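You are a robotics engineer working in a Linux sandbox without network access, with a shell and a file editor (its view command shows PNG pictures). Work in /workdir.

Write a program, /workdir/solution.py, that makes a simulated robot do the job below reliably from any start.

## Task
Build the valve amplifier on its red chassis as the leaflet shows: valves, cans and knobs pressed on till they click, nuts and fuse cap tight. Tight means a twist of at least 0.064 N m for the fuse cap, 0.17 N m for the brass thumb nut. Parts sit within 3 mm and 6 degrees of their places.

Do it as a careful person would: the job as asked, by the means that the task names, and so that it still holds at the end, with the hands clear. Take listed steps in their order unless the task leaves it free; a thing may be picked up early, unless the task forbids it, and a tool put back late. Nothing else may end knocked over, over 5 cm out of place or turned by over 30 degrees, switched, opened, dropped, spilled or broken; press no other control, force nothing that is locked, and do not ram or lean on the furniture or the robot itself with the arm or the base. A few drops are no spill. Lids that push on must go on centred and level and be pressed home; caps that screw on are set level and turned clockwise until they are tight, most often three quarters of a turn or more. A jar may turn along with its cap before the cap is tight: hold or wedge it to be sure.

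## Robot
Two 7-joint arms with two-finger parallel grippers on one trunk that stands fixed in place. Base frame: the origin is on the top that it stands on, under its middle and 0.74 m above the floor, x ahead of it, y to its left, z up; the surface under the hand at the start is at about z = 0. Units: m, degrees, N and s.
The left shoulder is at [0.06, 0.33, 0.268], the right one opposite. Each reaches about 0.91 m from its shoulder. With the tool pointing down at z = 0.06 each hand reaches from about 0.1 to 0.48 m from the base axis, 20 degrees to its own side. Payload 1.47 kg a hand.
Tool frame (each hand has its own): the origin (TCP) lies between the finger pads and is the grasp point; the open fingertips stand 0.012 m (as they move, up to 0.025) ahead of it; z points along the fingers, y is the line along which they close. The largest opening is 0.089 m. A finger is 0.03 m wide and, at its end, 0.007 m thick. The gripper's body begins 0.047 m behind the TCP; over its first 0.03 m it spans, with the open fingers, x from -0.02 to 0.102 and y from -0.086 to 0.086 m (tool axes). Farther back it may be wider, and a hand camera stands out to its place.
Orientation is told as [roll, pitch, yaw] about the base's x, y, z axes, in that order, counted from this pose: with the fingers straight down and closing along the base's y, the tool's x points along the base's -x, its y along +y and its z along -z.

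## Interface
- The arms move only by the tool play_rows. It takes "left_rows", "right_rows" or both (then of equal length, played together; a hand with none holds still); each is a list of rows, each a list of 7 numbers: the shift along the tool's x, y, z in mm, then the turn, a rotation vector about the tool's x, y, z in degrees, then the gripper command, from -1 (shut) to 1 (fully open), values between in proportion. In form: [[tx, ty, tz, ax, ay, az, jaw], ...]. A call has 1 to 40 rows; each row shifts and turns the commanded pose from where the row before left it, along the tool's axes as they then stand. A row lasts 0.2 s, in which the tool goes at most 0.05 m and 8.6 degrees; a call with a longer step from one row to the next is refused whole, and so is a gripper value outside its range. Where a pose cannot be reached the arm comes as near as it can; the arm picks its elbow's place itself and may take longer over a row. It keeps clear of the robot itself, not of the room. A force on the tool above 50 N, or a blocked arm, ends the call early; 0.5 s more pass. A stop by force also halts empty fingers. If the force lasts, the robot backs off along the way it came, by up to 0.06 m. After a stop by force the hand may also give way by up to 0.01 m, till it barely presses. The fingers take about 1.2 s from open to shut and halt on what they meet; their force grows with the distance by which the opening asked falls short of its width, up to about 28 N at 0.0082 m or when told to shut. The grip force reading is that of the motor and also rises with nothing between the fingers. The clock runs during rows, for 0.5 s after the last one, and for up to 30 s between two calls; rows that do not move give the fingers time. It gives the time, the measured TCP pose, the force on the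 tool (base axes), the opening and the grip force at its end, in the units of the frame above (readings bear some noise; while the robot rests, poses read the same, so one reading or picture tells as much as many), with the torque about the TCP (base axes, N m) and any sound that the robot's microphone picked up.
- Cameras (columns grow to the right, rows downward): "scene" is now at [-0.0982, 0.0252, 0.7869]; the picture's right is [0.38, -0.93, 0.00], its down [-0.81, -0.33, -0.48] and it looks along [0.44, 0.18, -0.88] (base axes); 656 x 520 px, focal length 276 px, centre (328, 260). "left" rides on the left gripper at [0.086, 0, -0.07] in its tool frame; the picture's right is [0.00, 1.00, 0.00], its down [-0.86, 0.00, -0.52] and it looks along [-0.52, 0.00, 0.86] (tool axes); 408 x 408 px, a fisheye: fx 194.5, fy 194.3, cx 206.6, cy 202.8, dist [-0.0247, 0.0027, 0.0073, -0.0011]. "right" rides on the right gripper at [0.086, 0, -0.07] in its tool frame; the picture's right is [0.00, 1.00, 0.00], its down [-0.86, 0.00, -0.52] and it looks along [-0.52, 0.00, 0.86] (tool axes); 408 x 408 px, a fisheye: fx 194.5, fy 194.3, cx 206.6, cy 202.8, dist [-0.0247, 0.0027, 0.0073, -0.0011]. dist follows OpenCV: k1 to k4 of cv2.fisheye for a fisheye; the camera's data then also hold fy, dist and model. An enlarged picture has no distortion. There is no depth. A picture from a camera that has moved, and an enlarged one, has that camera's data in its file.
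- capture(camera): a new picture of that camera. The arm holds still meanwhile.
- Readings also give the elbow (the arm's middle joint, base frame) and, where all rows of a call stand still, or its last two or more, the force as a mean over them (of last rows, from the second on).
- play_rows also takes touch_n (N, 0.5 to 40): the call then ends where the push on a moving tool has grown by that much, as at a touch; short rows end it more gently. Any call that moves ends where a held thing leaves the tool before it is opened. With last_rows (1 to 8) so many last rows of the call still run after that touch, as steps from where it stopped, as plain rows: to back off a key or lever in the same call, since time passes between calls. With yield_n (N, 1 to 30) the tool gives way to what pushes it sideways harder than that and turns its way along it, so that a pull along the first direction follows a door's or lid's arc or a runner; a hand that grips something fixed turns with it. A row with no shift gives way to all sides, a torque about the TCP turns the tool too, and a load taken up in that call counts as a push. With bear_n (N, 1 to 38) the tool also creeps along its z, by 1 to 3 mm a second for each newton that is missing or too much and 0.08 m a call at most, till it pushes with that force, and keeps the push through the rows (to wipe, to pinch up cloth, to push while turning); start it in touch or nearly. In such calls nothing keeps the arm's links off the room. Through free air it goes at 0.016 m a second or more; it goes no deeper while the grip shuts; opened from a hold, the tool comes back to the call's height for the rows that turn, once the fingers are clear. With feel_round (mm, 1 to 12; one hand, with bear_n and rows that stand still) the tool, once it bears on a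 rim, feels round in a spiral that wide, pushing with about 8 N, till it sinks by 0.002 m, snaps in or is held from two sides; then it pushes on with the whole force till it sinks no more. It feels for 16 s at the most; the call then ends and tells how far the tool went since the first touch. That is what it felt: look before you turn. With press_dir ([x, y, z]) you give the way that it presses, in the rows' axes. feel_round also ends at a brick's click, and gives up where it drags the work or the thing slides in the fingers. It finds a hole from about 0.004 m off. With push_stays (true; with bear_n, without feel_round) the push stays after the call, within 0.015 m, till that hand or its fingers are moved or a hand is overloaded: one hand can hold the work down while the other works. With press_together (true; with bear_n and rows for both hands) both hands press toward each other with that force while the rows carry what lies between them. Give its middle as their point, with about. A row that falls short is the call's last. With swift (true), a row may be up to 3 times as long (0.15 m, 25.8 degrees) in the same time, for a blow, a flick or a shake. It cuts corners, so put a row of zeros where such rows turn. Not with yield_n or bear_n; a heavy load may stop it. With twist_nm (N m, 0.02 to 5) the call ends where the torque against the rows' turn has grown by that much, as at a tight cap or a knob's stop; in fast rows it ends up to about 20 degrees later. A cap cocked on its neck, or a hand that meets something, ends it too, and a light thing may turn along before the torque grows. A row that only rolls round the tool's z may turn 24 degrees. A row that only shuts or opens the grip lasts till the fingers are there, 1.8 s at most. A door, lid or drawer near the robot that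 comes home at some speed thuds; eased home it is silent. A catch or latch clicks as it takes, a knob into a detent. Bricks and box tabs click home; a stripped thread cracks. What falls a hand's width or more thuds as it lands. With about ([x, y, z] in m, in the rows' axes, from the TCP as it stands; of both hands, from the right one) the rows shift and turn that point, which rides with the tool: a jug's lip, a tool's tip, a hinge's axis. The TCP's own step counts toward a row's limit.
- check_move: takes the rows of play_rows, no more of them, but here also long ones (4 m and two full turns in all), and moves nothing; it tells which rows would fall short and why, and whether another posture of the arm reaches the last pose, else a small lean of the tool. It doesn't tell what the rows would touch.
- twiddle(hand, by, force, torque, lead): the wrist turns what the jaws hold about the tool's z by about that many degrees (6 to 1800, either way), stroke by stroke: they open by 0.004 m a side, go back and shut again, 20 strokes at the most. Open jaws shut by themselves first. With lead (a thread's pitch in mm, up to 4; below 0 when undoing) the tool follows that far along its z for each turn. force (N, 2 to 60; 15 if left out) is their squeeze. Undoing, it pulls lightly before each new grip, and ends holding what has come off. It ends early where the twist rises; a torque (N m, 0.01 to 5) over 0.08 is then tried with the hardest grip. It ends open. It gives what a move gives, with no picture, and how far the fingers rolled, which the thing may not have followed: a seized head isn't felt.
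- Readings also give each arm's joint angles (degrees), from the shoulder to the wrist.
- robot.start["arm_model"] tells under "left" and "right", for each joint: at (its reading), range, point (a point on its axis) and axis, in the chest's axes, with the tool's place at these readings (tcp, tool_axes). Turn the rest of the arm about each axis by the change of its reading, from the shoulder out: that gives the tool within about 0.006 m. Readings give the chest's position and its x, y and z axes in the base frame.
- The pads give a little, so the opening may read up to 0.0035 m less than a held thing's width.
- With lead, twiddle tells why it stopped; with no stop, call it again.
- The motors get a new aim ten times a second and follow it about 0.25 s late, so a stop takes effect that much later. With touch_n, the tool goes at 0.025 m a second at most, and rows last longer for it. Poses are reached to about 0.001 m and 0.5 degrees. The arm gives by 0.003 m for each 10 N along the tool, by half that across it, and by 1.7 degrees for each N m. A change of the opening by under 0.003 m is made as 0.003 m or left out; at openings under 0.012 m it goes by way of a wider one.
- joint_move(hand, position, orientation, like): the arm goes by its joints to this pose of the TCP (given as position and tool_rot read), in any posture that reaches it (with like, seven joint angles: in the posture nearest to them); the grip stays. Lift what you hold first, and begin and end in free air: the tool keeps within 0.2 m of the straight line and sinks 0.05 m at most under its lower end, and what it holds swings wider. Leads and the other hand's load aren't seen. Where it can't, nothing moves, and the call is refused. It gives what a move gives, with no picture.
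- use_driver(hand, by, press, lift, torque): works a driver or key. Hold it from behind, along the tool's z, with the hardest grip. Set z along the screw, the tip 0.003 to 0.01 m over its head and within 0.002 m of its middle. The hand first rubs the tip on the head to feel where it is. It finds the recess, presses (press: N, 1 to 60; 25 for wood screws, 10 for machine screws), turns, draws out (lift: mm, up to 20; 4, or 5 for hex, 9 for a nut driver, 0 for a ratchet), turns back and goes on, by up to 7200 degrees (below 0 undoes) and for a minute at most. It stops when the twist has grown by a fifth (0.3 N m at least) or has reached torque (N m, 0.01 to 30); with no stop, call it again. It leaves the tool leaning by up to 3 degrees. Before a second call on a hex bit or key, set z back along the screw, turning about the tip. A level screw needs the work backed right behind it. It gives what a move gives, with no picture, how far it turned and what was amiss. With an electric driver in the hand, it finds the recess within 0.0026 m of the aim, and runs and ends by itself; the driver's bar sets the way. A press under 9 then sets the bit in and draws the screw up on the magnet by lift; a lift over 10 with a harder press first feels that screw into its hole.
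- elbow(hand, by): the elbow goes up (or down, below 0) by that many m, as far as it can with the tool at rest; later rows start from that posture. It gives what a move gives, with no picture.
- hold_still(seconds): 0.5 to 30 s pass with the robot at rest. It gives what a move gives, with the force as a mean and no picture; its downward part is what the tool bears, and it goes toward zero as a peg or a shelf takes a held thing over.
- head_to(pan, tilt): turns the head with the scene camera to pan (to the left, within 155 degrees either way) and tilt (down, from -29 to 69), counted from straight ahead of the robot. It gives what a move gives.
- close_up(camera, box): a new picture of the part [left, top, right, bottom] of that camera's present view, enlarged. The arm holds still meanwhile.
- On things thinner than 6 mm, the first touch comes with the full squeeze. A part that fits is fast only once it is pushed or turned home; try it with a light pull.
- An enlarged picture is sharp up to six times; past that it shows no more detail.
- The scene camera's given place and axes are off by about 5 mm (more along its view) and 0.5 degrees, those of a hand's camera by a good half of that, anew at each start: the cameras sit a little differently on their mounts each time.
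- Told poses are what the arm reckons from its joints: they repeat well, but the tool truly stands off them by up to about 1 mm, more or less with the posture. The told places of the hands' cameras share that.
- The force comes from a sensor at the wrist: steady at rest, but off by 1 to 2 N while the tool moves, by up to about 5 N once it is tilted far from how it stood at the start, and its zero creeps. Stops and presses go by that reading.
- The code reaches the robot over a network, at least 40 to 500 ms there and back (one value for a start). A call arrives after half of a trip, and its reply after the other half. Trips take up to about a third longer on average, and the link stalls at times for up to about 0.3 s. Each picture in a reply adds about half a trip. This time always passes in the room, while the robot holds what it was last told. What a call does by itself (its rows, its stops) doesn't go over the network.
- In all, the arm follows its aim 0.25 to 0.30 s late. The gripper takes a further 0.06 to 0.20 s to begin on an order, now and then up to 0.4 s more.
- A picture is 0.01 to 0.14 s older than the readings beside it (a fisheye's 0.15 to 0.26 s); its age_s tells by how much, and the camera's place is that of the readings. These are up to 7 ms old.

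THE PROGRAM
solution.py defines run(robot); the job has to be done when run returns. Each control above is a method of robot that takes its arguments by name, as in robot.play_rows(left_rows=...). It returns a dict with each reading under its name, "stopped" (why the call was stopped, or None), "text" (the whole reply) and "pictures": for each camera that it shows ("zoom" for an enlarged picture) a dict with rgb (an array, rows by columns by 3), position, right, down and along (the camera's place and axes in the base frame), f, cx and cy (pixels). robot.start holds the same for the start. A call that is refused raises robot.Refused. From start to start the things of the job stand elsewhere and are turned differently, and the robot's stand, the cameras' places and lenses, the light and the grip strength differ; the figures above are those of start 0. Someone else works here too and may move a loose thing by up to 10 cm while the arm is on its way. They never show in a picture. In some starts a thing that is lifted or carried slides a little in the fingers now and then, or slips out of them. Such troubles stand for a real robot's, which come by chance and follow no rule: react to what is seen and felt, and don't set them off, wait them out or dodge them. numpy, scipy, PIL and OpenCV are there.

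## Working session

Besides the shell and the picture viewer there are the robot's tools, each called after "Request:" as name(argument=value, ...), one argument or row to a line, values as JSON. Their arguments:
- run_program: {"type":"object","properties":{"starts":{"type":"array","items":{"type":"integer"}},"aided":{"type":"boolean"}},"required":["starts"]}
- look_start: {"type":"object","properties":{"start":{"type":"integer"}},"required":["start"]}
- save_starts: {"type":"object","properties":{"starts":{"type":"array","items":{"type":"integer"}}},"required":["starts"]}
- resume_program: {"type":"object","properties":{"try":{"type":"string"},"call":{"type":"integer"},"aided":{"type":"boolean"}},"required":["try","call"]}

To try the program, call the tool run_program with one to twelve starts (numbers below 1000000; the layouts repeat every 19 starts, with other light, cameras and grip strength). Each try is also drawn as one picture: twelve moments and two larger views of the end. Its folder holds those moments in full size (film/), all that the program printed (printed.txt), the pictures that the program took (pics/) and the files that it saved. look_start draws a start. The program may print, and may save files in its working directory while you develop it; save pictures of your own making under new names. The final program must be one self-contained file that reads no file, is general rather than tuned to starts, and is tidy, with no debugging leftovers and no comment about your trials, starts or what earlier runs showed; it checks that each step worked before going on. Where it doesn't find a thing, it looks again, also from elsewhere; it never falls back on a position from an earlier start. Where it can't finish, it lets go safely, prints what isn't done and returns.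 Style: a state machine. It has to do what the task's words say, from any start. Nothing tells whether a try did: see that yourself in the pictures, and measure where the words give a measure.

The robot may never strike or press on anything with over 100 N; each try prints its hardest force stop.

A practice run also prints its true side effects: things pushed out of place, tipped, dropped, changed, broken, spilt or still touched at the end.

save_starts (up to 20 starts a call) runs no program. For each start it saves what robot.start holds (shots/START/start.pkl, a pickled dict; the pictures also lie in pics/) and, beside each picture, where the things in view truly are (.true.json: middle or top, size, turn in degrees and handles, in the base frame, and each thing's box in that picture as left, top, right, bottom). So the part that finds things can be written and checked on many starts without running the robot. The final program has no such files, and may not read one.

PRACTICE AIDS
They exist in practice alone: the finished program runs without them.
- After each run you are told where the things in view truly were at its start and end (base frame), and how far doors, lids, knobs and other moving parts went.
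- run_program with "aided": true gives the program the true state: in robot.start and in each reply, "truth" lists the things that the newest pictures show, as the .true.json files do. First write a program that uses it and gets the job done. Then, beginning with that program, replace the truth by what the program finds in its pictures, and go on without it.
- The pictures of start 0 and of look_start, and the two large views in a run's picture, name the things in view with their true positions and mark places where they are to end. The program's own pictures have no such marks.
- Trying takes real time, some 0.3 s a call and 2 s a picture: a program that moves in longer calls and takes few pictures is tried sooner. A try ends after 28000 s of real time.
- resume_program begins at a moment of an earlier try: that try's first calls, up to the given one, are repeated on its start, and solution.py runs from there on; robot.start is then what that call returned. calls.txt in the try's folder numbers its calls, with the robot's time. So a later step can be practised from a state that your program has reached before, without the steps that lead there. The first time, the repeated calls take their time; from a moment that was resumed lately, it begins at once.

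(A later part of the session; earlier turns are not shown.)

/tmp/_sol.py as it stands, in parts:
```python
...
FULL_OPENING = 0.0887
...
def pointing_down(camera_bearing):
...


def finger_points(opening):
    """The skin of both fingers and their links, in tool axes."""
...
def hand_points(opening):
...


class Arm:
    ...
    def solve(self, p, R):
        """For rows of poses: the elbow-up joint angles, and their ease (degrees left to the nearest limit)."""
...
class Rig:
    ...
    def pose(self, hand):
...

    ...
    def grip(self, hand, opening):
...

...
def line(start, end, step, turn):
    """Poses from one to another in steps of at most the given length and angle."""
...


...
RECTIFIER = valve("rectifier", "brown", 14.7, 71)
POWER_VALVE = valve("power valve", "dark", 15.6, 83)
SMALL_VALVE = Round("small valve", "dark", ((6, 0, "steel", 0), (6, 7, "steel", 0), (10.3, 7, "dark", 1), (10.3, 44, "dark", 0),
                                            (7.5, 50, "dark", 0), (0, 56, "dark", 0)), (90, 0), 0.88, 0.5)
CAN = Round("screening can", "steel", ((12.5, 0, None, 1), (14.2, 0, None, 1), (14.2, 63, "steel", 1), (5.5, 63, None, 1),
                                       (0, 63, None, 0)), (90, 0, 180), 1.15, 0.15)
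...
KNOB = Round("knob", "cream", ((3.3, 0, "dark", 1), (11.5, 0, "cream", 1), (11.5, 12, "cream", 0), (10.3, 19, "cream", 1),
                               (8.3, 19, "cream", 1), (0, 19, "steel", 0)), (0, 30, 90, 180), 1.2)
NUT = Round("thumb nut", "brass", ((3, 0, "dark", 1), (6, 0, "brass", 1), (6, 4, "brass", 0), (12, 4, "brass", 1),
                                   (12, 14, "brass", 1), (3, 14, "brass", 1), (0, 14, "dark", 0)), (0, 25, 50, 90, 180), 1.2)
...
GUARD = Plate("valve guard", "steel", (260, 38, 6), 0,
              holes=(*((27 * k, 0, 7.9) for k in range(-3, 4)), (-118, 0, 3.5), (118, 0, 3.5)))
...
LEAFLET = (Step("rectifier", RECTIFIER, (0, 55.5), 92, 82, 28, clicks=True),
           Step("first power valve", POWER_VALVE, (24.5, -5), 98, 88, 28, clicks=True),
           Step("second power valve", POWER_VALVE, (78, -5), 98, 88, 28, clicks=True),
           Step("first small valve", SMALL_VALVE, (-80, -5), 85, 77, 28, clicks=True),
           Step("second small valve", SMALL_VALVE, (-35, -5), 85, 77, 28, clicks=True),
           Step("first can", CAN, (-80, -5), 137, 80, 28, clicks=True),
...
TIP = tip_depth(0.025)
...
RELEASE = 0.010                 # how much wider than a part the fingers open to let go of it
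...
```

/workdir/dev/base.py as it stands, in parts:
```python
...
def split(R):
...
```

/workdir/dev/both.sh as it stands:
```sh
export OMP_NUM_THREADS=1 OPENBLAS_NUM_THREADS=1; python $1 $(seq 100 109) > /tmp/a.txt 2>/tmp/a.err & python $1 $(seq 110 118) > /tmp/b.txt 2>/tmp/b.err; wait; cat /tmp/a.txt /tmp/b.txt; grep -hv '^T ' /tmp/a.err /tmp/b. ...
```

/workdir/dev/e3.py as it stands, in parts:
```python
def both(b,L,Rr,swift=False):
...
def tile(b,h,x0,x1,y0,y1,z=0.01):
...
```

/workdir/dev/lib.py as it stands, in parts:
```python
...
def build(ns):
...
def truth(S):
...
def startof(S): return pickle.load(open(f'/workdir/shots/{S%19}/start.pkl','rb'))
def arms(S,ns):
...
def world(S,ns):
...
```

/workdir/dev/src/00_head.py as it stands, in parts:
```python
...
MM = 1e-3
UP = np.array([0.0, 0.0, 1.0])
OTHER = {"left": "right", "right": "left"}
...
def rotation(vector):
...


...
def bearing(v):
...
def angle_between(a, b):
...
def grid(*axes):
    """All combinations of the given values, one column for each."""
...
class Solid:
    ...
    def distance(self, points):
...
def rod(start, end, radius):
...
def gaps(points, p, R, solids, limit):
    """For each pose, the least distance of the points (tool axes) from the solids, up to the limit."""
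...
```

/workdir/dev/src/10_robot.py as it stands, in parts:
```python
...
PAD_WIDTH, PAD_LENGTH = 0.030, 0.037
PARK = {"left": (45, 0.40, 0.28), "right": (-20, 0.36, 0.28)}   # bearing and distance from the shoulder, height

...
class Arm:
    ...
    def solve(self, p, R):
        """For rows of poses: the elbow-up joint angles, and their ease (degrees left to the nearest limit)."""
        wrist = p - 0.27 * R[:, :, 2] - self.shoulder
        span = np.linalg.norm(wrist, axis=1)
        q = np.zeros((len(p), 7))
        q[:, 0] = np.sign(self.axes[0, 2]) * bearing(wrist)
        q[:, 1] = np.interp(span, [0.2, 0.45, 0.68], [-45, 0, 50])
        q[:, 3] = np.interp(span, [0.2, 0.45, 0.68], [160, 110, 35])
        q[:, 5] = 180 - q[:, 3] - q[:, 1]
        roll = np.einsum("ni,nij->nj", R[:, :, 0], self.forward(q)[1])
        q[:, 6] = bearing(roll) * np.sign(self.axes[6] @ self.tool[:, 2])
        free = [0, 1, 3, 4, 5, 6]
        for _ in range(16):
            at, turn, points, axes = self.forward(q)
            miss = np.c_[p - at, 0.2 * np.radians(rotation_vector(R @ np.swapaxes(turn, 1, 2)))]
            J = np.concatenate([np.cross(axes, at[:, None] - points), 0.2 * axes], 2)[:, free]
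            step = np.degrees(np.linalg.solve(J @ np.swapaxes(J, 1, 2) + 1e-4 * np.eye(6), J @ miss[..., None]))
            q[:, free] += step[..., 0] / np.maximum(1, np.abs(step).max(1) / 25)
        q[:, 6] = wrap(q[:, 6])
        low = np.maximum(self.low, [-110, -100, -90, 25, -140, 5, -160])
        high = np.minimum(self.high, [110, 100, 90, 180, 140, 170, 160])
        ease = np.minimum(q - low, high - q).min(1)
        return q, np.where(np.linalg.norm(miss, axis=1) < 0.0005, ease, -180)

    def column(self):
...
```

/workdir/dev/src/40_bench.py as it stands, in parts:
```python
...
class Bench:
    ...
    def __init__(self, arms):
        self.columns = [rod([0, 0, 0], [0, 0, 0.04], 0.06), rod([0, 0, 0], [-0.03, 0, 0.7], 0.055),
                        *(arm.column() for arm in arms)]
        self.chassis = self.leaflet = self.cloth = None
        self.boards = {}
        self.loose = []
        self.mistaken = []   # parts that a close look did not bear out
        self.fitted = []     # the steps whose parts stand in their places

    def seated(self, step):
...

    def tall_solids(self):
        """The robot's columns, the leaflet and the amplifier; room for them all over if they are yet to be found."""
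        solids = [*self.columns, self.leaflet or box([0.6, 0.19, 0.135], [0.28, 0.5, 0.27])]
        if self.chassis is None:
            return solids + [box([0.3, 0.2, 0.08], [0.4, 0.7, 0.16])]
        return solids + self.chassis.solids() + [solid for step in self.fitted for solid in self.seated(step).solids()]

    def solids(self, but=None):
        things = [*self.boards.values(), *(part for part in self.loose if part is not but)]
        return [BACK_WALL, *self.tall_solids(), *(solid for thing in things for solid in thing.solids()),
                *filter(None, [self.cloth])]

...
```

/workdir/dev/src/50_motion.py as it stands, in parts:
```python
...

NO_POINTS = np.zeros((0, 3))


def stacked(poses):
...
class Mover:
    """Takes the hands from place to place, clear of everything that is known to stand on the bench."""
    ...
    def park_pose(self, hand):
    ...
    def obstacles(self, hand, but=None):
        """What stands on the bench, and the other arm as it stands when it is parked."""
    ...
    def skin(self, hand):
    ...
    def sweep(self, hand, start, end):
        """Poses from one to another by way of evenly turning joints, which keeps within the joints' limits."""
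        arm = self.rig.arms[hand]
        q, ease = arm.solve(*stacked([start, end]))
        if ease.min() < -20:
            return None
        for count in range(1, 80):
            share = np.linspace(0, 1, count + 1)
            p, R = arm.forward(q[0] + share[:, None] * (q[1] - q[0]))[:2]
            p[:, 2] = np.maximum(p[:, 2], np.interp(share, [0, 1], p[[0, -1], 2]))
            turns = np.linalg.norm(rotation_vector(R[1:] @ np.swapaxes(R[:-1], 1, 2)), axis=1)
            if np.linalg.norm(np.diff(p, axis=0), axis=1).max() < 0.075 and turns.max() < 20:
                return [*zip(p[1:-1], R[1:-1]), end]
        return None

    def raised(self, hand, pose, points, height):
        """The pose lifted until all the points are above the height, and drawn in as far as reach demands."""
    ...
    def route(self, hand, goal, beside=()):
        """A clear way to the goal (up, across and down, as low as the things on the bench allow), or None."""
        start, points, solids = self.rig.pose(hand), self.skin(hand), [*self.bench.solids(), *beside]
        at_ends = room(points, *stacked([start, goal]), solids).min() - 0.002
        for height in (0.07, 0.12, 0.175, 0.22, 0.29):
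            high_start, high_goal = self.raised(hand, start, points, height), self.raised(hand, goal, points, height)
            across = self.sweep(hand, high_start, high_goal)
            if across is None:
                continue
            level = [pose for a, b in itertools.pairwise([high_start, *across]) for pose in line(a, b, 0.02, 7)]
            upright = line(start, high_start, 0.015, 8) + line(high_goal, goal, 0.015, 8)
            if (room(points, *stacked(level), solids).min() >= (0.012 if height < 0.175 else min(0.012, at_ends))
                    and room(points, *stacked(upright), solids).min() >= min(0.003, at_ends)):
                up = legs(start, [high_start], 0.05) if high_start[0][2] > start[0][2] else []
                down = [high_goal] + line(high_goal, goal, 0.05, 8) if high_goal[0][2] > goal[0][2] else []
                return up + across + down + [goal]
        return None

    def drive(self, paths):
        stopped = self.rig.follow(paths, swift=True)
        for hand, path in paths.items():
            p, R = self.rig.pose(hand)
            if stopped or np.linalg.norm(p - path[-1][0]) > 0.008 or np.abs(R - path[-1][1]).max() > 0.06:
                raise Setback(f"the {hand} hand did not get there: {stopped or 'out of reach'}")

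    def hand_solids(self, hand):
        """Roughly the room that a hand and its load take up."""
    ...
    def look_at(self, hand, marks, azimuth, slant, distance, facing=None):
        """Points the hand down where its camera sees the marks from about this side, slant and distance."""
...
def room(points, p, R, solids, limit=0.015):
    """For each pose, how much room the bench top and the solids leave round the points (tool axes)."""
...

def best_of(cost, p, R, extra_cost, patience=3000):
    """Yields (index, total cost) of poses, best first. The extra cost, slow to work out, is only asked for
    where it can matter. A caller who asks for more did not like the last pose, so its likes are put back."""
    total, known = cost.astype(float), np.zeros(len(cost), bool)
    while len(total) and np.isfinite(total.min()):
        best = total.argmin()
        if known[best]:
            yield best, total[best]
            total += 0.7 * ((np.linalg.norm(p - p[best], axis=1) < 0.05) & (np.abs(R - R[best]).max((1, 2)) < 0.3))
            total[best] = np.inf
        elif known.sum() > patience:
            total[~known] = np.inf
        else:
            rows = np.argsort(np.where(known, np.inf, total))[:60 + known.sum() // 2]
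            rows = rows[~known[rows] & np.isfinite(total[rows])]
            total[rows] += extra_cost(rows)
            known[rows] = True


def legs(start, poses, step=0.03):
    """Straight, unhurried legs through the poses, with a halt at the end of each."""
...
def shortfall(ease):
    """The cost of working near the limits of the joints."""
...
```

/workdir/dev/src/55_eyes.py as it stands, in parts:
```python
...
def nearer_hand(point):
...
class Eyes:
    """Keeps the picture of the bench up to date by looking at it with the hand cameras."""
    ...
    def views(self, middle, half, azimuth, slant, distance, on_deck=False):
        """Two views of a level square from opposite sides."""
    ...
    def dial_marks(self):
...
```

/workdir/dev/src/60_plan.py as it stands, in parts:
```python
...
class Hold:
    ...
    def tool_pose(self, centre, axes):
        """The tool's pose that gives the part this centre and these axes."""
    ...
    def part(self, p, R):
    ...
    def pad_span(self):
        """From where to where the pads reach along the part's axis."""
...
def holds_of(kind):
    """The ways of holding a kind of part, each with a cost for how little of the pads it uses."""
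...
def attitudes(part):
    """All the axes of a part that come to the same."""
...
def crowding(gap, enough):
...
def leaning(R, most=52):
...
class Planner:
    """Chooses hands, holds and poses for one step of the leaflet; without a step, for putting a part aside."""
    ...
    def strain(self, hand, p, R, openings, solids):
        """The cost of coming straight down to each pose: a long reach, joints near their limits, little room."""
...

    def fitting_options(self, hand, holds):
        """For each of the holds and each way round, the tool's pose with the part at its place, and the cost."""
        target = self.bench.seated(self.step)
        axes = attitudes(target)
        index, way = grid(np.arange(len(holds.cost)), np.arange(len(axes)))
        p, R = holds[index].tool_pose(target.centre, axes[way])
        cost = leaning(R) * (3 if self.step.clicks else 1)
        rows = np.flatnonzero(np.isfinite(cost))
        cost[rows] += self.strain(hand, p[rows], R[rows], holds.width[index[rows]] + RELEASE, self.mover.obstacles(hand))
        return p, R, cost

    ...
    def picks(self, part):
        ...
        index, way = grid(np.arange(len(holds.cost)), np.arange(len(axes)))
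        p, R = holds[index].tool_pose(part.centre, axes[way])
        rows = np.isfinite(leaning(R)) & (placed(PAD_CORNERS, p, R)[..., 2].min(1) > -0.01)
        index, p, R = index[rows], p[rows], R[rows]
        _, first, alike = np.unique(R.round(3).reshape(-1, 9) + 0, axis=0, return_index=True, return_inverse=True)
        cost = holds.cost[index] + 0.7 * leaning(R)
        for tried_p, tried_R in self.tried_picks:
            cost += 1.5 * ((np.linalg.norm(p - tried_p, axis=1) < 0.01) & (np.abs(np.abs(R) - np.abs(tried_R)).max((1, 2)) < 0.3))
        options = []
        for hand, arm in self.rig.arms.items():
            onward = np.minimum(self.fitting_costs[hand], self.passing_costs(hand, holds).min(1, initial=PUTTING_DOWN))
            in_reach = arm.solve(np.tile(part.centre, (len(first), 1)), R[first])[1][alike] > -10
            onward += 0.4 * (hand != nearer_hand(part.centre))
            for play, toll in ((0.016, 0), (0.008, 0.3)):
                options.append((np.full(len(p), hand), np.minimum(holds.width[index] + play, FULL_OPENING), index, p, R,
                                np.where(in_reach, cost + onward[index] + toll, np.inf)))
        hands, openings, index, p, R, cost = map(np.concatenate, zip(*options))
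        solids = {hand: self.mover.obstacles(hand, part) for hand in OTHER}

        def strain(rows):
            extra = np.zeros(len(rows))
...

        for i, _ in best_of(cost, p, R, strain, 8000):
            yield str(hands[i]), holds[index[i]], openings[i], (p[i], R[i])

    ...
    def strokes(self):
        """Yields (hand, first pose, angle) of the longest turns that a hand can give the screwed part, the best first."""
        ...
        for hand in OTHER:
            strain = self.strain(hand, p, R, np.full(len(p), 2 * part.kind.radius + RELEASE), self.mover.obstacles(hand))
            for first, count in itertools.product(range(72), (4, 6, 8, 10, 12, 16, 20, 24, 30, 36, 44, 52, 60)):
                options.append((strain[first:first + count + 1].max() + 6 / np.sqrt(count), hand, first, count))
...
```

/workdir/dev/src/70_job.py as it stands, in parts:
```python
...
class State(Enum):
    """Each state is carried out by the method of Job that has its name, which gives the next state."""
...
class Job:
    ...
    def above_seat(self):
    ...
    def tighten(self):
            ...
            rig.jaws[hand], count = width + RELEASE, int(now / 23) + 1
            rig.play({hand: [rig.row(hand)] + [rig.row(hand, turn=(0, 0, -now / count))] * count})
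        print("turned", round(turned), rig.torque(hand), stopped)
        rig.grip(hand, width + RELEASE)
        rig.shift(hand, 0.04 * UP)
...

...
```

```bash
cd /workdir/dev
cat > sim.py <<'EOF'
from lib import *
build(globals()); G=globals()
cv2.setNumThreads(1)
np.set_printoptions(precision=1,suppress=True,linewidth=200)
V=os.environ.get('V')
def hs(h): return 'end' if abs(h.axis[1])>.5 else f'phi{np.degrees(np.arctan2(h.axis[0],-h.axis[2])):.0f}[{h.pad_span()[0]*1e3:.0f},{h.pad_span()[1]*1e3:.0f}]'
class Kin(FakeRobot):
    def __init__(s,S):
        s.start=startof(S); s.r={k:v for k,v in s.start.items() if k not in('pictures','arm_model')}; s.t=0; s.n=0; s.turned=0; s.bad=[]
    def run(s,kw):
        out={}
        for h in OTHER:
            if h+'_rows' in kw:
                p,R=s.job.rig.pose(h); P=[]
                for r in kw[h+'_rows']:
                    p=p+R@np.array(r[:3])*MM; R=R@rotation(r[3:6]); P.append((p,R))
                out[h]=P,s.job.rig.arms[h].solve(*stacked(P))
        return out
    def check_move(s,**kw):
        s.t+=.3; return {'text':'fall short' if any(v[1][1].min()<-25 for v in s.run(kw).values()) else 'ok'}
    def play_rows(s,**kw):
        r=s.r=dict(s.r); r['text']=''; r['stopped']=None; j=s.job; s.n+=1
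        for h,(P,(q,e)) in s.run(kw).items():
            rows=np.array(kw[h+'_rows']); k=3 if kw.get('swift') else 1
            assert len(rows)<=40 and np.linalg.norm(rows[:,:3],axis=1).max()<=50*k+1e-6, rows
            roll=np.abs(rows[:,:5]).max(1)==0
            assert (np.linalg.norm(rows[:,3:6],axis=1)<=np.where(roll,max(24,8.6*k),8.6*k)).all(), rows
            p,R=P[-1]; dt=.2*len(rows)
            if 'touch_n' in kw: dt=max(dt,np.linalg.norm(rows[:,:3],axis=1).sum()/25)
            if 'feel_round' in kw: p=p-j.above_seat()*UP; r['text']='heard: snap'; dt=6; s.turned=0
            if 'twist_nm' in kw:
                s.turned+=rows[:,5].sum()
                if s.turned>(1800 if j.planner.step.kind is NUT else 280): r['stopped']='torque'
            r[h+'_position']=p; r[h+'_tool_rot']=Rotation.from_matrix(R*[-1,1,-1]).as_euler('xyz',degrees=True); r[h+'_joint angles']=q[-1]
            w=(rows[-1,6]+1)/2*FULL_OPENING
            if w==0:
                f=sys._getframe()
                while f.f_code.co_name not in('pick','pass_over','tighten') and f.f_back: f=f.f_back
                w=r[h+'_grip_width'] if r[h+'_grip_force']>5 else f.f_locals['width'] if f.f_code.co_name=='tighten' else f.f_locals['hold'].width
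                r[h+'_grip_force']=28
            else: r[h+'_grip_force']=0
            r[h+'_grip_width']=w
        s.t+=dt+.8; return r
def view(self,hand,middle,half,on_deck=False): return None
Eyes.view=view
def inspect(self,part):
    half=part.kind.length/2+.025
    across_arm = bearing(part.centre - self.rig.arms[nearer_hand(part.centre)].foot) + 90
    azimuth = bearing(part.axis) if abs(part.axis[2]) < 0.8 and part.kind is not GUARD else across_arm
    self.views(part.centre, min(half, 0.15), azimuth, 28, max(0.22, 2 * half))
    if abs(part.axis[2])>.975: part.axis=UP*np.sign(part.axis[2])
    return part
Eyes.inspect=inspect
Eyes.check_chassis=lambda self,hand: self.mover.look_at(hand, self.dial_marks(), self.bench.chassis.yaw - 90, 12, 0.26)
Eyes.check_hold=lambda self,hand,hold: hold
for name in [s.name.lower() for s in State][:-1]:
    def w(self,f=getattr(Job,name),name=name):
        t=time.time(); n=len(self.to_do); nxt=f(self); o=''
        if name=='pick' and self.hold: o=f' {self.hand[0].upper()} {hs(self.hold)} lean{angle_between(self.rig.pose(self.hand)[1][:,2],-UP):.0f}'
        if name=='pass_over': o=f' {hs(self.hold)}'
        if name=='fit': o=f' lean{angle_between(self.rig.pose(self.hand)[1][:,2],-UP):.0f}'
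        if name in('pick','pass_over','fit','put_down','clear_way','tighten','recover','search'): self.line+=f' {name}{o} |'
        if len(self.to_do)<n:
            if V or any(x in self.line for x in('put_down','clear','recover')) or ('fit lean0' not in self.line): print(S,LEAFLET[15-n].name,self.line,f't={self.rig.robot.t:.0f} cpu={time.time()-self.t0:.0f}',flush=True)
            self.line=''
        return nxt
    setattr(Job,name,w)
for S in map(int,sys.argv[1:]):
    rb=Kin(S); job=rb.job=Job(rb); b=world(S,G)[1]; job.bench.__dict__.update(b.__dict__); job.line=''; job.t0=time.time()
    job.survey=lambda: State.CHOOSE; job.surveyed=True; job.search=lambda: State.DONE
    job.run(); print(S,f't={rb.t:.0f} calls={rb.n} cpu={time.time()-job.t0:.0f}',job.line,flush=True)
EOF
sed -i 's/^        print("turned", round(turned).*$//' src/70_job.py; python - <<'EOF'
p='/workdir/dev/src/70_job.py'; s=open(p).read()
s=s.replace("* count})\n\n        rig.grip(hand, width + RELEASE)","* count})\n        rig.grip(hand, width + RELEASE)")
open(p,'w').write(s)
EOF
export OMP_NUM_THREADS=1; V=1 timeout 550 python sim.py 100 2>&1 | tail -40
```

```text
100 rectifier  pick R phi-105[-42,-3] lean18 | pass_over phi0[2,39] | fit lean0 | t=44 cpu=2
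100 first power valve  pick L phi0[-4,33] lean0 | fit lean0 | t=73 cpu=4
100 second power valve  pick R phi0[1,38] lean0 | fit lean0 | t=103 cpu=7
100 first small valve  pick L phi-90[-22,8] lean0 | pass_over phi0[11,48] | fit lean0 | t=146 cpu=11
second small valve: no clear way to park the right hand
second small valve: no clear way to park the right hand
second small valve: no clear way to park the right hand
second small valve: no clear way to park the right hand
second small valve: no clear way to park the right hand
second small valve: no clear way to park the right hand
second small valve: no clear way to park the right hand
second small valve: no clear way to park the right hand
second small valve: no clear way to park the right hand
second small valve: no clear way to park the right hand
second small valve: no clear way to park the right hand
second small valve: no clear way to park the right hand
Not done: second small valve, first can, second can, guard, first nut, second nut, fuse, fuse cap, gain knob, tone knob, volume knob
100 t=169 calls=87 cpu=16  recover | recover | recover | recover | recover | recover | recover | recover | recover | recover | recover |
```

```bash
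cd /workdir/dev; cat > x.py <<'EOF'
src=open('sim.py').read().split("for S in map(int,sys.argv")[0]
exec(src)
old=Mover.parking
def parking(self,hand):
    try: return old(self,hand)
    except Setback:
        goal=self.park_pose(hand); start=self.rig.pose(hand); points=self.skin(hand); solids=[*self.bench.solids(),*self.hand_solids(OTHER[hand])]
        print(start[0]*1e3,bearing(start[1][:,0]),self.rig.pose(OTHER[hand])[0]*1e3,room(points,*stacked([start,goal]),solids)*1e3)
        for height in (0.07,0.12,.175,.22,.29):
            a,b=self.raised(hand,start,points,height),self.raised(hand,goal,points,height); ac=self.sweep(hand,a,b)
            print(height,a[0]*1e3,self.rig.arms[hand].solve(*stacked([a,b])),ac and room(points,*stacked([q for a_,b_ in itertools.pairwise([a,*ac]) for q in line(a_,b_,.02,7)]),solids)*1e3, room(points,*stacked(line(start,a,.015,8)),solids)*1e3)
        os._exit(0)
Mover.parking=parking
S=100
rb=Kin(S); job=rb.job=Job(rb); b=world(S,G)[1]; job.bench.__dict__.update(b.__dict__); job.line=''; job.t0=time.time()
job.survey=lambda: State.CHOOSE; job.surveyed=True; job.search=lambda: State.DONE
job.run()
EOF
export OMP_NUM_THREADS=1; python -u x.py 2>&1 | tail -40
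```

```text
[269.8 304.1 163.3] 59.999999999999986 [342.9 612.8 280. ] [12.5 15. ]
0.07 [269.8 304.1 163.3] (array([[ 71.7,  44.3,   0. ,  63.5,   0. ,  72.2,  11.7],
       [-20. , -22.9,   0. , 130.8,   0. ,  72.1,  -0. ]]), array([38.3, 49.2])) [ 15.   15.   15.   15.   15.   15.   15.   15.   15.   15.   15.   15.   15.   15.   15.   15.   15.   15.   11.9   3.1  -3.4  -9.9 -16.3 -22.7 -26.9 -31.  -35.1 -39.1 -41.1 -42.9 -44.7 -46.5 -46.1
 -45.7 -45.1 -42.  -38.8 -35.6 -30.  -24.3 -18.6 -11.   -4.    3.1  11.9  15.   15.   15.   15.   15.   15.   15.   15. ] [12.5]
0.12 [269.8 304.1 163.3] (array([[ 71.7,  44.3,   0. ,  63.5,   0. ,  72.2,  11.7],
       [-20. , -22.9,   0. , 130.8,   0. ,  72.1,  -0. ]]), array([38.3, 49.2])) [ 15.   15.   15.   15.   15.   15.   15.   15.   15.   15.   15.   15.   15.   15.   15.   15.   15.   15.   11.9   3.1  -3.4  -9.9 -16.3 -22.7 -26.9 -31.  -35.1 -39.1 -41.1 -42.9 -44.7 -46.5 -46.1
 -45.7 -45.1 -42.  -38.8 -35.6 -30.  -24.3 -18.6 -11.   -4.    3.1  11.9  15.   15.   15.   15.   15.   15.   15.   15. ] [12.5]
0.175 [269.8 304.1 199.7] (array([[ 71.7,  43.9,   0. ,  58.3,   0. ,  77.8,  11.7],
       [-20. , -22.9,   0. , 130.8,   0. ,  72.1,  -0. ]]), array([33.3, 49.2])) [ 15.   15.   15.   15.   15.   15.   15.   15.   15.   15.   15.   15.   15.   15.   15.   15.   15.   15.   11.9   3.2  -3.4  -9.9 -16.3 -22.7 -26.9 -31.  -35.1 -39.2 -41.1 -43.  -44.8 -46.5 -46.2
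 -45.7 -45.2 -42.1 -38.9 -35.6 -30.1 -24.4 -18.7 -11.1  -4.1   3.   11.8  15.   15.   15.   15.   15.   15.   15.   15. ] [15. 15. 15.]
0.22 [269.8 304.1 244.7] (array([[ 71.7,  45.3,   0. ,  48.6,   0. ,  86.2,  11.7],
       [-20. , -22.9,   0. , 130.8,   0. ,  72.1,  -0. ]]), array([23.6, 49.2])) [ 15.   15.   15.   15.   15.   15.   15.   15.   15.   15.   15.   15.   15.   15.   15.   15.   15.   15.    9.5   0.7  -5.9 -12.5 -19.  -25.5 -29.8 -34.  -38.2 -42.3 -44.2 -46.1 -47.9 -49.7 -49.4
 -48.9 -48.3 -45.2 -41.9 -38.6 -32.9 -27.1 -21.2 -13.5  -6.3   0.9   9.9  15.   15.   15.   15.   15.   15.   15.   15. ] [15. 15. 15. 15. 15. 15.]
0.29 [263.  283.5 314.7] (array([[ 71.7,  43.2,   0. ,  40.3,   0. ,  96.5,  11.7],
       [-20. , -23.2,   0. , 125.4,   0. ,  77.8,  -0. ]]), array([15.3, 54.6])) [ 15.   15.   15.   15.   15.   15.   15.   15.   15.   15.   15.   15.   15.   15.   15.   15.   15.   15.   15.   11.6   4.9  -1.7  -8.3 -14.8 -19.3 -23.6 -27.9 -32.2 -35.1 -37.9 -40.5 -40.5 -40.4
 -40.2 -37.5 -34.7 -31.7 -26.5 -21.2 -15.8  -8.5  -1.9   4.9  13.5  15.   15.   15.   15.   15.   15.   15.   15. ] [15. 15. 15. 15. 15. 15. 15. 15. 15. 15. 15.]
```

```bash
cd /workdir/dev; python - <<'EOF'
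p='src/50_motion.py'; s=open(p).read()
s=s.replace('''        """Poses from one to another by way of evenly turning joints, which keeps within the joints' limits."""''','''        """Poses from one to another by way of evenly turning joints, which keeps within the joints' limits;
        but the way neither sags nor bulges toward the back of the bench."""''')
s=s.replace('''            p[:, 2] = np.maximum(p[:, 2], np.interp(share, [0, 1], p[[0, -1], 2]))
''','''            chord = np.linspace(p[0], p[-1], count + 1)
            p[:, 0], p[:, 2] = np.minimum(p[:, 0], np.maximum(chord[:, 0], 0.33)), np.maximum(p[:, 2], chord[:, 2])
''')
open(p,'w').write(s)
EOF
export OMP_NUM_THREADS=1; V=1 timeout 550 python sim.py 100 2>&1 | tail -40
```

```text
100 rectifier  pick R phi-105[-42,-3] lean18 | pass_over phi0[2,39] | fit lean0 | t=44 cpu=2
100 first power valve  pick L phi0[-4,33] lean0 | fit lean0 | t=73 cpu=5
100 second power valve  pick R phi0[1,38] lean0 | fit lean0 | t=102 cpu=7
100 first small valve  pick L phi-90[-22,8] lean0 | pass_over phi0[11,48] | fit lean0 | t=146 cpu=11
100 second small valve  pick L phi-90[-36,-6] lean3 | pass_over phi-0[2,39] | fit lean0 | t=190 cpu=14
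100 first can  pick L phi-90[-34,-4] lean0 | pass_over phi-0[6,43] | fit lean0 | t=234 cpu=18
second can: the fingers cannot get at the screening can
second can: the fingers cannot get at the screening can
second can: the fingers cannot get at the screening can
second can: the fingers cannot get at the screening can
second can: the fingers cannot get at the screening can
second can: the fingers cannot get at the screening can
second can: the fingers cannot get at the screening can
second can: the fingers cannot get at the screening can
Not done: second can, guard, first nut, second nut, fuse, fuse cap, gain knob, tone knob, volume knob
100 t=283 calls=137 cpu=56  pick | recover | pick | recover | pick | recover | pick | recover | pick | recover | pick | recover | pick | recover | pick | recover |
```

```bash
cd /workdir/dev; cat > x.py <<'EOF'
from lib import *
build(globals()); G=globals()
np.set_printoptions(precision=1,suppress=True,linewidth=200)
rig,b,mv=world(100,G)
can=[p for p in b.loose if p.kind is CAN and p.centre[1]<.4][0]
print([t for t in truth(100) if 'can' in t['name'] or 'chassis' in t['name'] or 'knob' in t['name']])
b.loose=[p for p in b.loose if p.kind not in (SMALL_VALVE,RECTIFIER,POWER_VALVE) and not(p.kind is KNOB and p.centre[1]<.4)]
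H=holds_of(CAN); E=H[np.abs(H.axis[:,1])>.5]; ax=attitudes(can)
index,way=grid(np.arange(len(E.cost)),np.arange(len(ax))); p,R=E[index].tool_pose(can.centre,ax[way]); ok=np.isfinite(leaning(R)); p,R,index=p[ok],R[ok],index[ok]
for h in OTHER:
  S=mv.obstacles(h,can); pts=hand_points(0.071)
  g=np.array([gaps(pts,p,R,[s],0.02) for s in S]); e=rig.arms[h].solve(p,R)[1]
  for i in np.argsort(-g.min(0))[:6]: print(h,E.centre[index[i]]*1e3,np.round(R[i][:,2],2).tolist(),np.round(R[i][:,0],2).tolist(),e[i].round(),[(np.round(S[k].centre*1e3).tolist(),round(g[k,i]*1e3,1)) for k in np.argsort(g[:,i])[:3]])
EOF
python x.py
```

```text
[{'name': 'amplifier chassis', 'centre': [0.275, 0.225, 0.077], 'size': [0.27, 0.17, 0.153], 'yaw': -90.0, 'tilt': 0, 'foot_top_z': [0.0, 0.153], 'box': [1, 56, 152, 168]}, {'name': 'screening can', 'centre': [0.284, 0.377, 0.014], 'size': [0.029, 0.028, 0.063], 'yaw': -90.0, 'tilt': 90, 'foot_top_z': [-0.006, 0.034], 'box': [132, 87, 156, 120]}, {'name': 'screening can', 'centre': [0.323, 0.581, 0.023], 'size': [0.029, 0.028, 0.063], 'yaw': 68.0, 'tilt': 90, 'foot_top_z': [0.009, 0.037], 'box': [233, 103, 264, 139]}, {'name': 'cream knob', 'centre': [0.221, 0.503, 0.019], 'size': [0.023, 0.023, 0.019], 'yaw': -80.0, 'tilt': 0, 'foot_top_z': [0.009, 0.028], 'box': [201, 63, 214, 76]}, {'name': 'cream knob', 'centre': [0.179, 0.6, 0.014], 'size': [0.023, 0.023, 0.019], 'yaw': -36.0, 'tilt': 30, 'foot_top_z': [-0.002, 0.029], 'box': [250, 46, 267, 61]}, {'name': 'cream knob', 'centre': [0.234, 0.396, 0.019], 'size': [0.023, 0.023, 0.019], 'yaw': 85.0, 'tilt': 0, 'foot_top_z': [0.009, 0.028], 'box': [144, 72, 160, 86]}]
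left [-9.  -0.  16.3] [0.02, -0.77, -0.64] [-0.01, -0.64, 0.77] -7.0 [([300.0, 494.0, 4.0], np.float64(4.5)), ([274.0, 224.0, 22.0], np.float64(4.5)), ([299.0, 419.0, 13.0], np.float64(11.4))]
left [-9.  -0.  19.3] [0.02, -0.77, -0.64] [-0.01, -0.64, 0.77] -6.0 [([300.0, 494.0, 4.0], np.float64(4.1)), ([274.0, 224.0, 22.0], np.float64(6.8)), ([299.0, 419.0, 13.0], np.float64(11.4))]
left [-9.  -0.  19.3] [0.02, -0.64, -0.77] [-0.0, -0.77, 0.64] -1.0 [([274.0, 224.0, 22.0], np.float64(3.8)), ([300.0, 494.0, 4.0], np.float64(4.9)), ([270.0, 342.0, 144.0], np.float64(10.5))]
left [ 3.   0.  19.3] [0.02, 0.0, -1.0] [0.01, -1.0, -0.0] 2.0 [([270.0, 342.0, 144.0], np.float64(2.7)), ([270.0, 342.0, 90.0], np.float64(4.5)), ([300.0, 494.0, 4.0], np.float64(5.3))]
left [-3.  -0.  19.3] [0.02, -0.17, -0.98] [0.0, -0.98, 0.17] 5.0 [([270.0, 342.0, 144.0], np.float64(2.6)), ([300.0, 494.0, 4.0], np.float64(3.2)), ([274.0, 224.0, 22.0], np.float64(4.0))]
left [ 6.   0.  19.3] [0.02, 0.0, -1.0] [0.01, -1.0, -0.0] 2.0 [([270.0, 342.0, 144.0], np.float64(2.5)), ([270.0, 342.0, 90.0], np.float64(3.8)), ([300.0, 494.0, 4.0], np.float64(5.3))]
right [-9.  -0.  16.3] [0.02, -0.77, -0.64] [-0.01, -0.64, 0.77] -180.0 [([300.0, 494.0, 4.0], np.float64(4.5)), ([274.0, 224.0, 22.0], np.float64(4.5)), ([299.0, 419.0, 13.0], np.float64(11.4))]
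right [-9.  -0.  19.3] [0.02, -0.77, -0.64] [-0.01, -0.64, 0.77] -180.0 [([300.0, 494.0, 4.0], np.float64(4.1)), ([274.0, 224.0, 22.0], np.float64(6.8)), ([299.0, 419.0, 13.0], np.float64(11.4))]
right [-9.  -0.  19.3] [0.02, -0.64, -0.77] [-0.0, -0.77, 0.64] -180.0 [([274.0, 224.0, 22.0], np.float64(3.8)), ([300.0, 494.0, 4.0], np.float64(4.9)), ([343.0, 613.0, 355.0], np.float64(9.8))]
right [ 3.   0.  19.3] [0.02, 0.0, -1.0] [0.01, -1.0, -0.0] -180.0 [([270.0, 342.0, 144.0], np.float64(2.7)), ([270.0, 342.0, 90.0], np.float64(4.5)), ([300.0, 494.0, 4.0], np.float64(5.3))]
right [-3.  -0.  19.3] [0.02, -0.17, -0.98] [0.0, -0.98, 0.17] -180.0 [([270.0, 342.0, 144.0], np.float64(2.6)), ([300.0, 494.0, 4.0], np.float64(3.2)), ([274.0, 224.0, 22.0], np.float64(4.0))]
right [ 6.   0.  19.3] [0.02, 0.0, -1.0] [0.01, -1.0, -0.0] -180.0 [([270.0, 342.0, 144.0], np.float64(2.5)), ([270.0, 342.0, 90.0], np.float64(3.8)), ([300.0, 494.0, 4.0], np.float64(5.3))]
```

```bash
cd /workdir/dev; python - <<'EOF'
p='src/60_plan.py'; s=open(p).read()
old=s[s.index("        arm = self.rig.arms[hand]\n        cost = shortfall"):s.index("    def fitting_options")]
new='''        arm, cost = self.rig.arms[hand], np.full(len(p), np.inf)
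        flat = [solid for solid in solids if solid.half[1] > 0.05 and solid.half[2] < 0.01]
        others = [solid for solid in solids if not any(solid is one for one in flat)]
        for opening in np.unique(openings):
            rows = np.flatnonzero(openings == opening)
            points = np.vstack([hand_points(opening), finger_points(max(opening - RELEASE, 0))])
            gap = np.full(len(rows), 0.006)
            for lift in (0, 0.015, 0.035, 0.06):
                gap = np.minimum(gap, gaps(points, p[rows] + lift * UP, R[rows], others, 0.006))
                rows, gap = rows[gap > 0.5 * MM], gap[gap > 0.5 * MM]
            cost[rows] = crowding(gap, 0.006) + crowding(room(points, p[rows], R[rows], flat, 0.003), 0.003) / 2
        rows = np.isfinite(cost)
        cost[rows] += shortfall(arm.solve(p[rows], R[rows])[1]) + (np.linalg.norm(p[rows] - arm.foot, axis=1) / 0.7) ** 4
        return cost

'''
s=s.replace(old,new).replace("best_of(cost, p, R, strain, 8000)","best_of(cost, p, R, strain)")
open(p,'w').write(s)
p='src/50_motion.py'; s=open(p).read()
s=s.replace("def best_of(cost, p, R, extra_cost, patience=3000):","def best_of(cost, p, R, extra_cost):").replace('''        elif known.sum() > patience:
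            total[~known] = np.inf
''','').replace("[:60 + known.sum() // 2]","[:min(60 + known.sum() // 2, 3000)]")
open(p,'w').write(s)
EOF
export OMP_NUM_THREADS=1; V=1 timeout 550 python sim.py 100 2>&1 | tail -40
```

```text
100 rectifier  pick R phi-105[-42,-3] lean18 | pass_over phi0[2,39] | fit lean0 | t=44 cpu=2
100 first power valve  pick L phi0[-4,33] lean0 | fit lean0 | t=73 cpu=5
100 second power valve  pick R phi0[1,38] lean0 | fit lean0 | t=102 cpu=7
100 first small valve  pick L phi-90[-22,8] lean0 | pass_over phi0[11,48] | fit lean0 | t=146 cpu=11
100 second small valve  pick L phi-90[-36,-6] lean3 | pass_over phi-0[2,39] | fit lean0 | t=190 cpu=14
100 first can  pick L phi-90[-34,-4] lean0 | pass_over phi-0[6,43] | fit lean0 | t=234 cpu=18
100 second can  pick | clear_way | pick L phi-45[-7,41] lean45 | put_down | pick L end lean10 | put_down | pick L phi-90[-34,-4] lean0 | pass_over phi-0[6,43] | fit lean0 | t=336 cpu=46
100 guard  pick R phi90[-15,15] lean1 | fit lean0 | t=365 cpu=46
first nut: no clear way to park the right hand
first nut: no hand can get at the part to turn it
first nut: no hand can get at the part to turn it
first nut: no hand can get at the part to turn it
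first nut: no hand can get at the part to turn it
first nut: no hand can get at the part to turn it
first nut: no hand can get at the part to turn it
first nut: no hand can get at the part to turn it
Not done: first nut, second nut, fuse, fuse cap, gain knob, tone knob, volume knob
100 t=417 calls=189 cpu=51  recover | pick L phi0[-4,33] lean0 | fit lean0 | recover | recover | recover | recover | recover | recover | recover |
```

```bash
cd /workdir/dev; python - <<'EOF'
p='sim.py'; s=open(p).read()
s=s.replace("for S in map(int,sys.argv[1:]):","""_route=Mover.route
def route(self,hand,goal,beside=()):
    r=_route(self,hand,goal,beside)
    if r is None and os.environ.get('D'):
        start=self.rig.pose(hand); points=self.skin(hand); solids=[*self.bench.solids(),*beside]
        def who(P):
            g=np.array([gaps(points,*stacked(P),[s],.02) for s in solids]); k,i=np.unravel_index(g.argmin(),g.shape); return f'{g.min()*1e3:.0f}@{P[i][0]*1e3} by {solids[k].centre*1e3}'
        print('  ROUTE',hand,start[0]*1e3,f'{bearing(start[1][:,0]):.0f}','->',goal[0]*1e3,f'{bearing(goal[1][:,0]):.0f}','other',self.rig.pose(OTHER[hand])[0]*1e3)
        for height in (.175,.29):
            a,b=self.raised(hand,start,points,height),self.raised(hand,goal,points,height); ac=self.sweep(hand,a,b)
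            print('    ',height,self.rig.arms[hand].solve(*stacked([a,b]))[1],ac and who([q for a_,b_ in itertools.pairwise([a,*ac]) for q in line(a_,b_,.02,7)]),'| up',who(line(start,a,.015,8)),'| down',who(line(b,goal,.015,8)))
    return r
Mover.route=route
for S in map(int,sys.argv[1:]):""")
s=s.replace("    job.run();","    K=int(os.environ.get('K',0)); job.to_do=job.to_do[K:]; job.bench.fitted=list(LEAFLET[:K])\n    for st in LEAFLET[:K]: job.bench.loose.remove(max((p for p in job.bench.loose if p.kind is st.kind),key=lambda p:p.score))\n    job.run();")
open(p,'w').write(s)
EOF
export OMP_NUM_THREADS=1; K=7 D=1 V=1 timeout 550 python sim.py 100 2>&1 | head -30
```

```text
100 guard  pick R phi90[-15,15] lean1 | fit lean0 | t=31 cpu=1
  ROUTE right [  61.5 -133.3  131.8] 170 -> [ 398.2 -453.1  280. ] -20 other [342.9 612.8 280. ]
     0.175 [14.5 49.2] 12@[  97.6 -125.   209.7] by [-15.   0. 350.] | up 20@[  61.5 -133.3  145. ] by [750.   0. 500.] | down 20@[ 398.2 -453.1  280. ] by [750.   0. 500.]
     0.29 [20.4 54.3] 12@[  97.9 -123.4  316.7] by [-15.   0. 350.] | up 20@[  61.5 -133.3  145.7] by [750.   0. 500.] | down 20@[ 398.2 -453.1  302. ] by [750.   0. 500.]
first nut: no clear way to park the right hand
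  ROUTE right [  61.5 -133.3  131.8] 170 -> [151.5 -54.7 131.8] -70 other [342.9 612.8 280. ]
     0.175 [14.2 18.1] -17@[  75.4 -116.3  199.9] by [-15.   0. 350.] | up 20@[  61.5 -133.3  144.7] by [750.   0. 500.] | down 20@[151.5 -54.7 183.4] by [750.   0. 500.]
     0.29 [20.4 18.1] -15@[  75.4 -115.7  313.8] by [-15.   0. 350.] | up 20@[  61.5 -133.3  146.7] by [750.   0. 500.] | down 20@[151.5 -54.7 296.4] by [750.   0. 500.]
first nut: no hand can get at the part to turn it
first nut: no hand can get at the part to turn it
first nut: no hand can get at the part to turn it
first nut: no hand can get at the part to turn it
first nut: no hand can get at the part to turn it
first nut: no hand can get at the part to turn it
first nut: no hand can get at the part to turn it
Not done: first nut, second nut, fuse, fuse cap, gain knob, tone knob, volume knob
100 t=83 calls=43 cpu=7  recover | pick L phi0[-4,33] lean0 | fit lean0 | recover | recover | recover | recover | recover | recover | recover |
```

```bash
cd /workdir/dev; python - <<'EOF'
p='src/50_motion.py'; s=open(p).read()
old=s[s.index("        for height in (0.07, 0.12, 0.175, 0.22, 0.29):"):s.index("    def drive(self")]
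new='''        for detour, height in itertools.product((0, 0.4, 1), (0.07, 0.12, 0.175, 0.22, 0.29)):
            high_start, high_goal = high = [self.raised(hand, pose, points, height) for pose in (start, goal)]
            wide_start, wide_goal = ((p + [detour * (FAIRWAY - p[0]), 0, 0], R) for p, R in high)
            across = self.sweep(hand, wide_start, wide_goal)
            if across is None:
                continue
            if detour:
                across = legs(high_start, [wide_start], 0.05) + across + legs(wide_goal, [high_goal], 0.05)
            level = [pose for a, b in itertools.pairwise([high_start, *across]) for pose in line(a, b, 0.02, 7)]
            upright = line(start, high_start, 0.015, 8) + line(high_goal, goal, 0.015, 8)
            if (room(points, *stacked(level), solids).min() >= (0.012 if height < 0.175 else min(0.012, at_ends))
                    and room(points, *stacked(upright), solids).min() >= min(0.003, at_ends)):
                up = legs(start, [high_start], 0.05) if high_start[0][2] > start[0][2] else []
                down = [high_goal] + line(high_goal, goal, 0.05, 8) if high_goal[0][2] > goal[0][2] else []
                return up + across + down + [goal]
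        return None

'''
s=s.replace(old,new).replace("np.maximum(chord[:, 0], 0.33)","np.maximum(chord[:, 0], FAIRWAY)").replace("NO_POINTS = np.zeros((0, 3))\n","NO_POINTS = np.zeros((0, 3))\nFAIRWAY = 0.32   # the x at which there is the most room between the robot and the back of the bench\n")
open(p,'w').write(s)
p='src/10_robot.py'; s=open(p).read()
s=s.replace('''        ease = np.minimum(q - low, high - q).min(1)
''','''        past_mast = MAST.distance(np.linspace(points[:, 3], points[:, 6], 6)).min(0) - 0.05
        ease = np.minimum(np.minimum(q - low, high - q).min(1), 500 * past_mast)
''').replace('''PARK = {''','''MAST = rod([0, 0, 0], [-0.03, 0, 0.7], 0.055)
PARK = {''')
open(p,'w').write(s)
p='src/40_bench.py'; s=open(p).read()
s=s.replace("""[rod([0, 0, 0], [0, 0, 0.04], 0.06), rod([0, 0, 0], [-0.03, 0, 0.7], 0.055),
                        *(arm.column() for arm in arms)]""","""[rod([0, 0, 0], [0, 0, 0.04], 0.06), MAST, *(arm.column() for arm in arms)]""")
open(p,'w').write(s)
EOF
export OMP_NUM_THREADS=1; K=7 D=1 V=1 timeout 550 python sim.py 100 2>&1 | head -30
```

```text
100 guard  pick R phi90[-15,15] lean1 | fit lean0 | t=31 cpu=1
first nut: no hand can get at the part to turn it
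first nut: no hand can get at the part to turn it
first nut: no hand can get at the part to turn it
first nut: no hand can get at the part to turn it
first nut: no hand can get at the part to turn it
first nut: no hand can get at the part to turn it
first nut: no hand can get at the part to turn it
first nut: no hand can get at the part to turn it
Not done: first nut, second nut, fuse, fuse cap, gain knob, tone knob, volume knob
100 t=79 calls=41 cpu=6  pick L phi-15[-5,39] lean15 | fit lean15 | recover | recover | recover | recover | recover | recover | recover | recover |
```

```bash
cd /workdir/dev; cat > x.py <<'EOF'
from lib import *
build(globals()); G=globals()
np.set_printoptions(precision=1,suppress=True,linewidth=200)
rig,b,mv=world(100,G); b.fitted=list(LEAFLET[:9])
for k in (8,9):
  b.fitted=list(LEAFLET[:k+1])
  pl=Planner(rig,b,mv,NUT,LEAFLET[k]); part=b.seated(LEAFLET[k]); print(part.centre)
  bearings=np.arange(0,360,20.);R=pointing_down(bearings); p=np.tile(part.centre+(0.007-0.009+TIP)*UP,(len(R),1))
  for h in OTHER:
    print(h,pl.strain(h,p,R,np.full(len(p),0.024+RELEASE),mv.obstacles(h)), rig.arms[h].solve(p,R)[1])
  print([(h,a) for h,_,a in itertools.islice(pl.strokes(),8)])
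EOF
python x.py
```

```text
[0.3 0.3 0.2]
left [inf inf inf inf inf inf inf inf inf inf inf inf inf inf inf inf inf inf] [ 12.9  12.9  12.9  12.9  12.9  12.9  12.9  12.9   3.3 -16.7  -3.3  12.9  12.9  12.9  12.9  12.9  12.9  12.9]
right [inf inf inf inf inf inf inf inf inf inf inf inf inf inf inf inf inf inf] [  6.1   6.1   6.    6.    5.9   5.9   5.9   6.    6.    6.    6.1   6.1  -7.4 -12.6   6.2   6.2   6.2   6.2]
[]
[0.3 0.1 0.2]
left [inf inf inf inf inf inf inf inf inf inf inf inf inf inf inf inf inf inf] [ 27.  27.  27.  27.  27.  13.  -7. -13.   7.  27.  27.  27.  27.  27.  27.  27.  27.  27.]
right [inf inf inf inf inf inf inf inf inf inf inf inf inf inf inf inf inf inf] [ 45.6  45.6  45.6  45.6  45.6  45.6  45.6  45.6  45.6  44.4  24.4   4.4 -15.6  -4.4  15.6  35.6  45.6  45.6]
[]
```

```bash
cd /workdir/dev; python - <<'EOF'
p='src/40_bench.py'; s=open(p).read()
s=s.replace("def tall_solids(self):","def tall_solids(self, but=None):").replace("""        return solids + self.chassis.solids() + [solid for step in self.fitted for solid in self.seated(step).solids()]""","""        fitted = [self.seated(step) for step in self.fitted if step is not but]
        return solids + self.chassis.solids() + [solid for part in fitted for solid in part.solids()]""").replace("""    def solids(self, but=None):
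""","""    def solids(self, but=None):
        \"\"\"Everything, but for one loose part or the part of one step.\"\"\"
""").replace("*self.tall_solids(), *(solid","*self.tall_solids(but), *(solid")
open(p,'w').write(s)
p='src/60_plan.py'; s=open(p).read()
s=s.replace("""            strain = self.strain(hand, p, R, np.full(len(p), 2 * part.kind.radius + RELEASE), self.mover.obstacles(hand))
""","""            strain = self.strain(hand, p, R, openings, self.mover.obstacles(hand, self.step))
""").replace("""        options = []
        for hand in OTHER:
            strain =""","""        openings, options = np.full(len(p), 2 * part.kind.radius + RELEASE), []
        for hand in OTHER:
            strain =""")
open(p,'w').write(s)
p='sim.py'; s=open(p).read()
s=s.replace("        if name=='fit':","        if name=='tighten': o=f' {self.hand[0].upper()} {self.rig.robot.angle:.0f}'\n        if name=='fit':").replace("s.turned+=rows[:,5].sum()","s.turned+=rows[:,5].sum(); s.angle=rows[:,5].sum()")
open(p,'w').write(s)
EOF
export OMP_NUM_THREADS=1; K=7 D=1 V=1 timeout 550 python sim.py 100 2>&1 | head -30
```

```text
100 guard  pick R phi90[-15,15] lean1 | fit lean0 | t=31 cpu=1
100 first nut  pick L phi-15[-5,39] lean15 | fit lean15 | tighten L 260 | t=131 cpu=5
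100 second nut  pick R phi15[-5,39] lean15 | fit lean15 | tighten L 260 | t=235 cpu=9
100 fuse  pick R phi0[4,41] lean0 | fit lean0 | t=263 cpu=13
100 fuse cap  pick R phi-90[-32,-2] lean2 | pass_over phi0[4,41] | fit lean0 | tighten L 40 | t=345 cpu=18
100 gain knob  pick L phi-45[-10,37] lean45 | fit lean45 | t=377 cpu=23
100 tone knob  pick L phi-45[-8,39] lean45 | fit lean45 | t=408 cpu=28
100 volume knob  pick L phi-30[-8,39] lean0 | fit lean30 | t=443 cpu=34
The amplifier is built.
100 t=447 calls=180 cpu=34 
```

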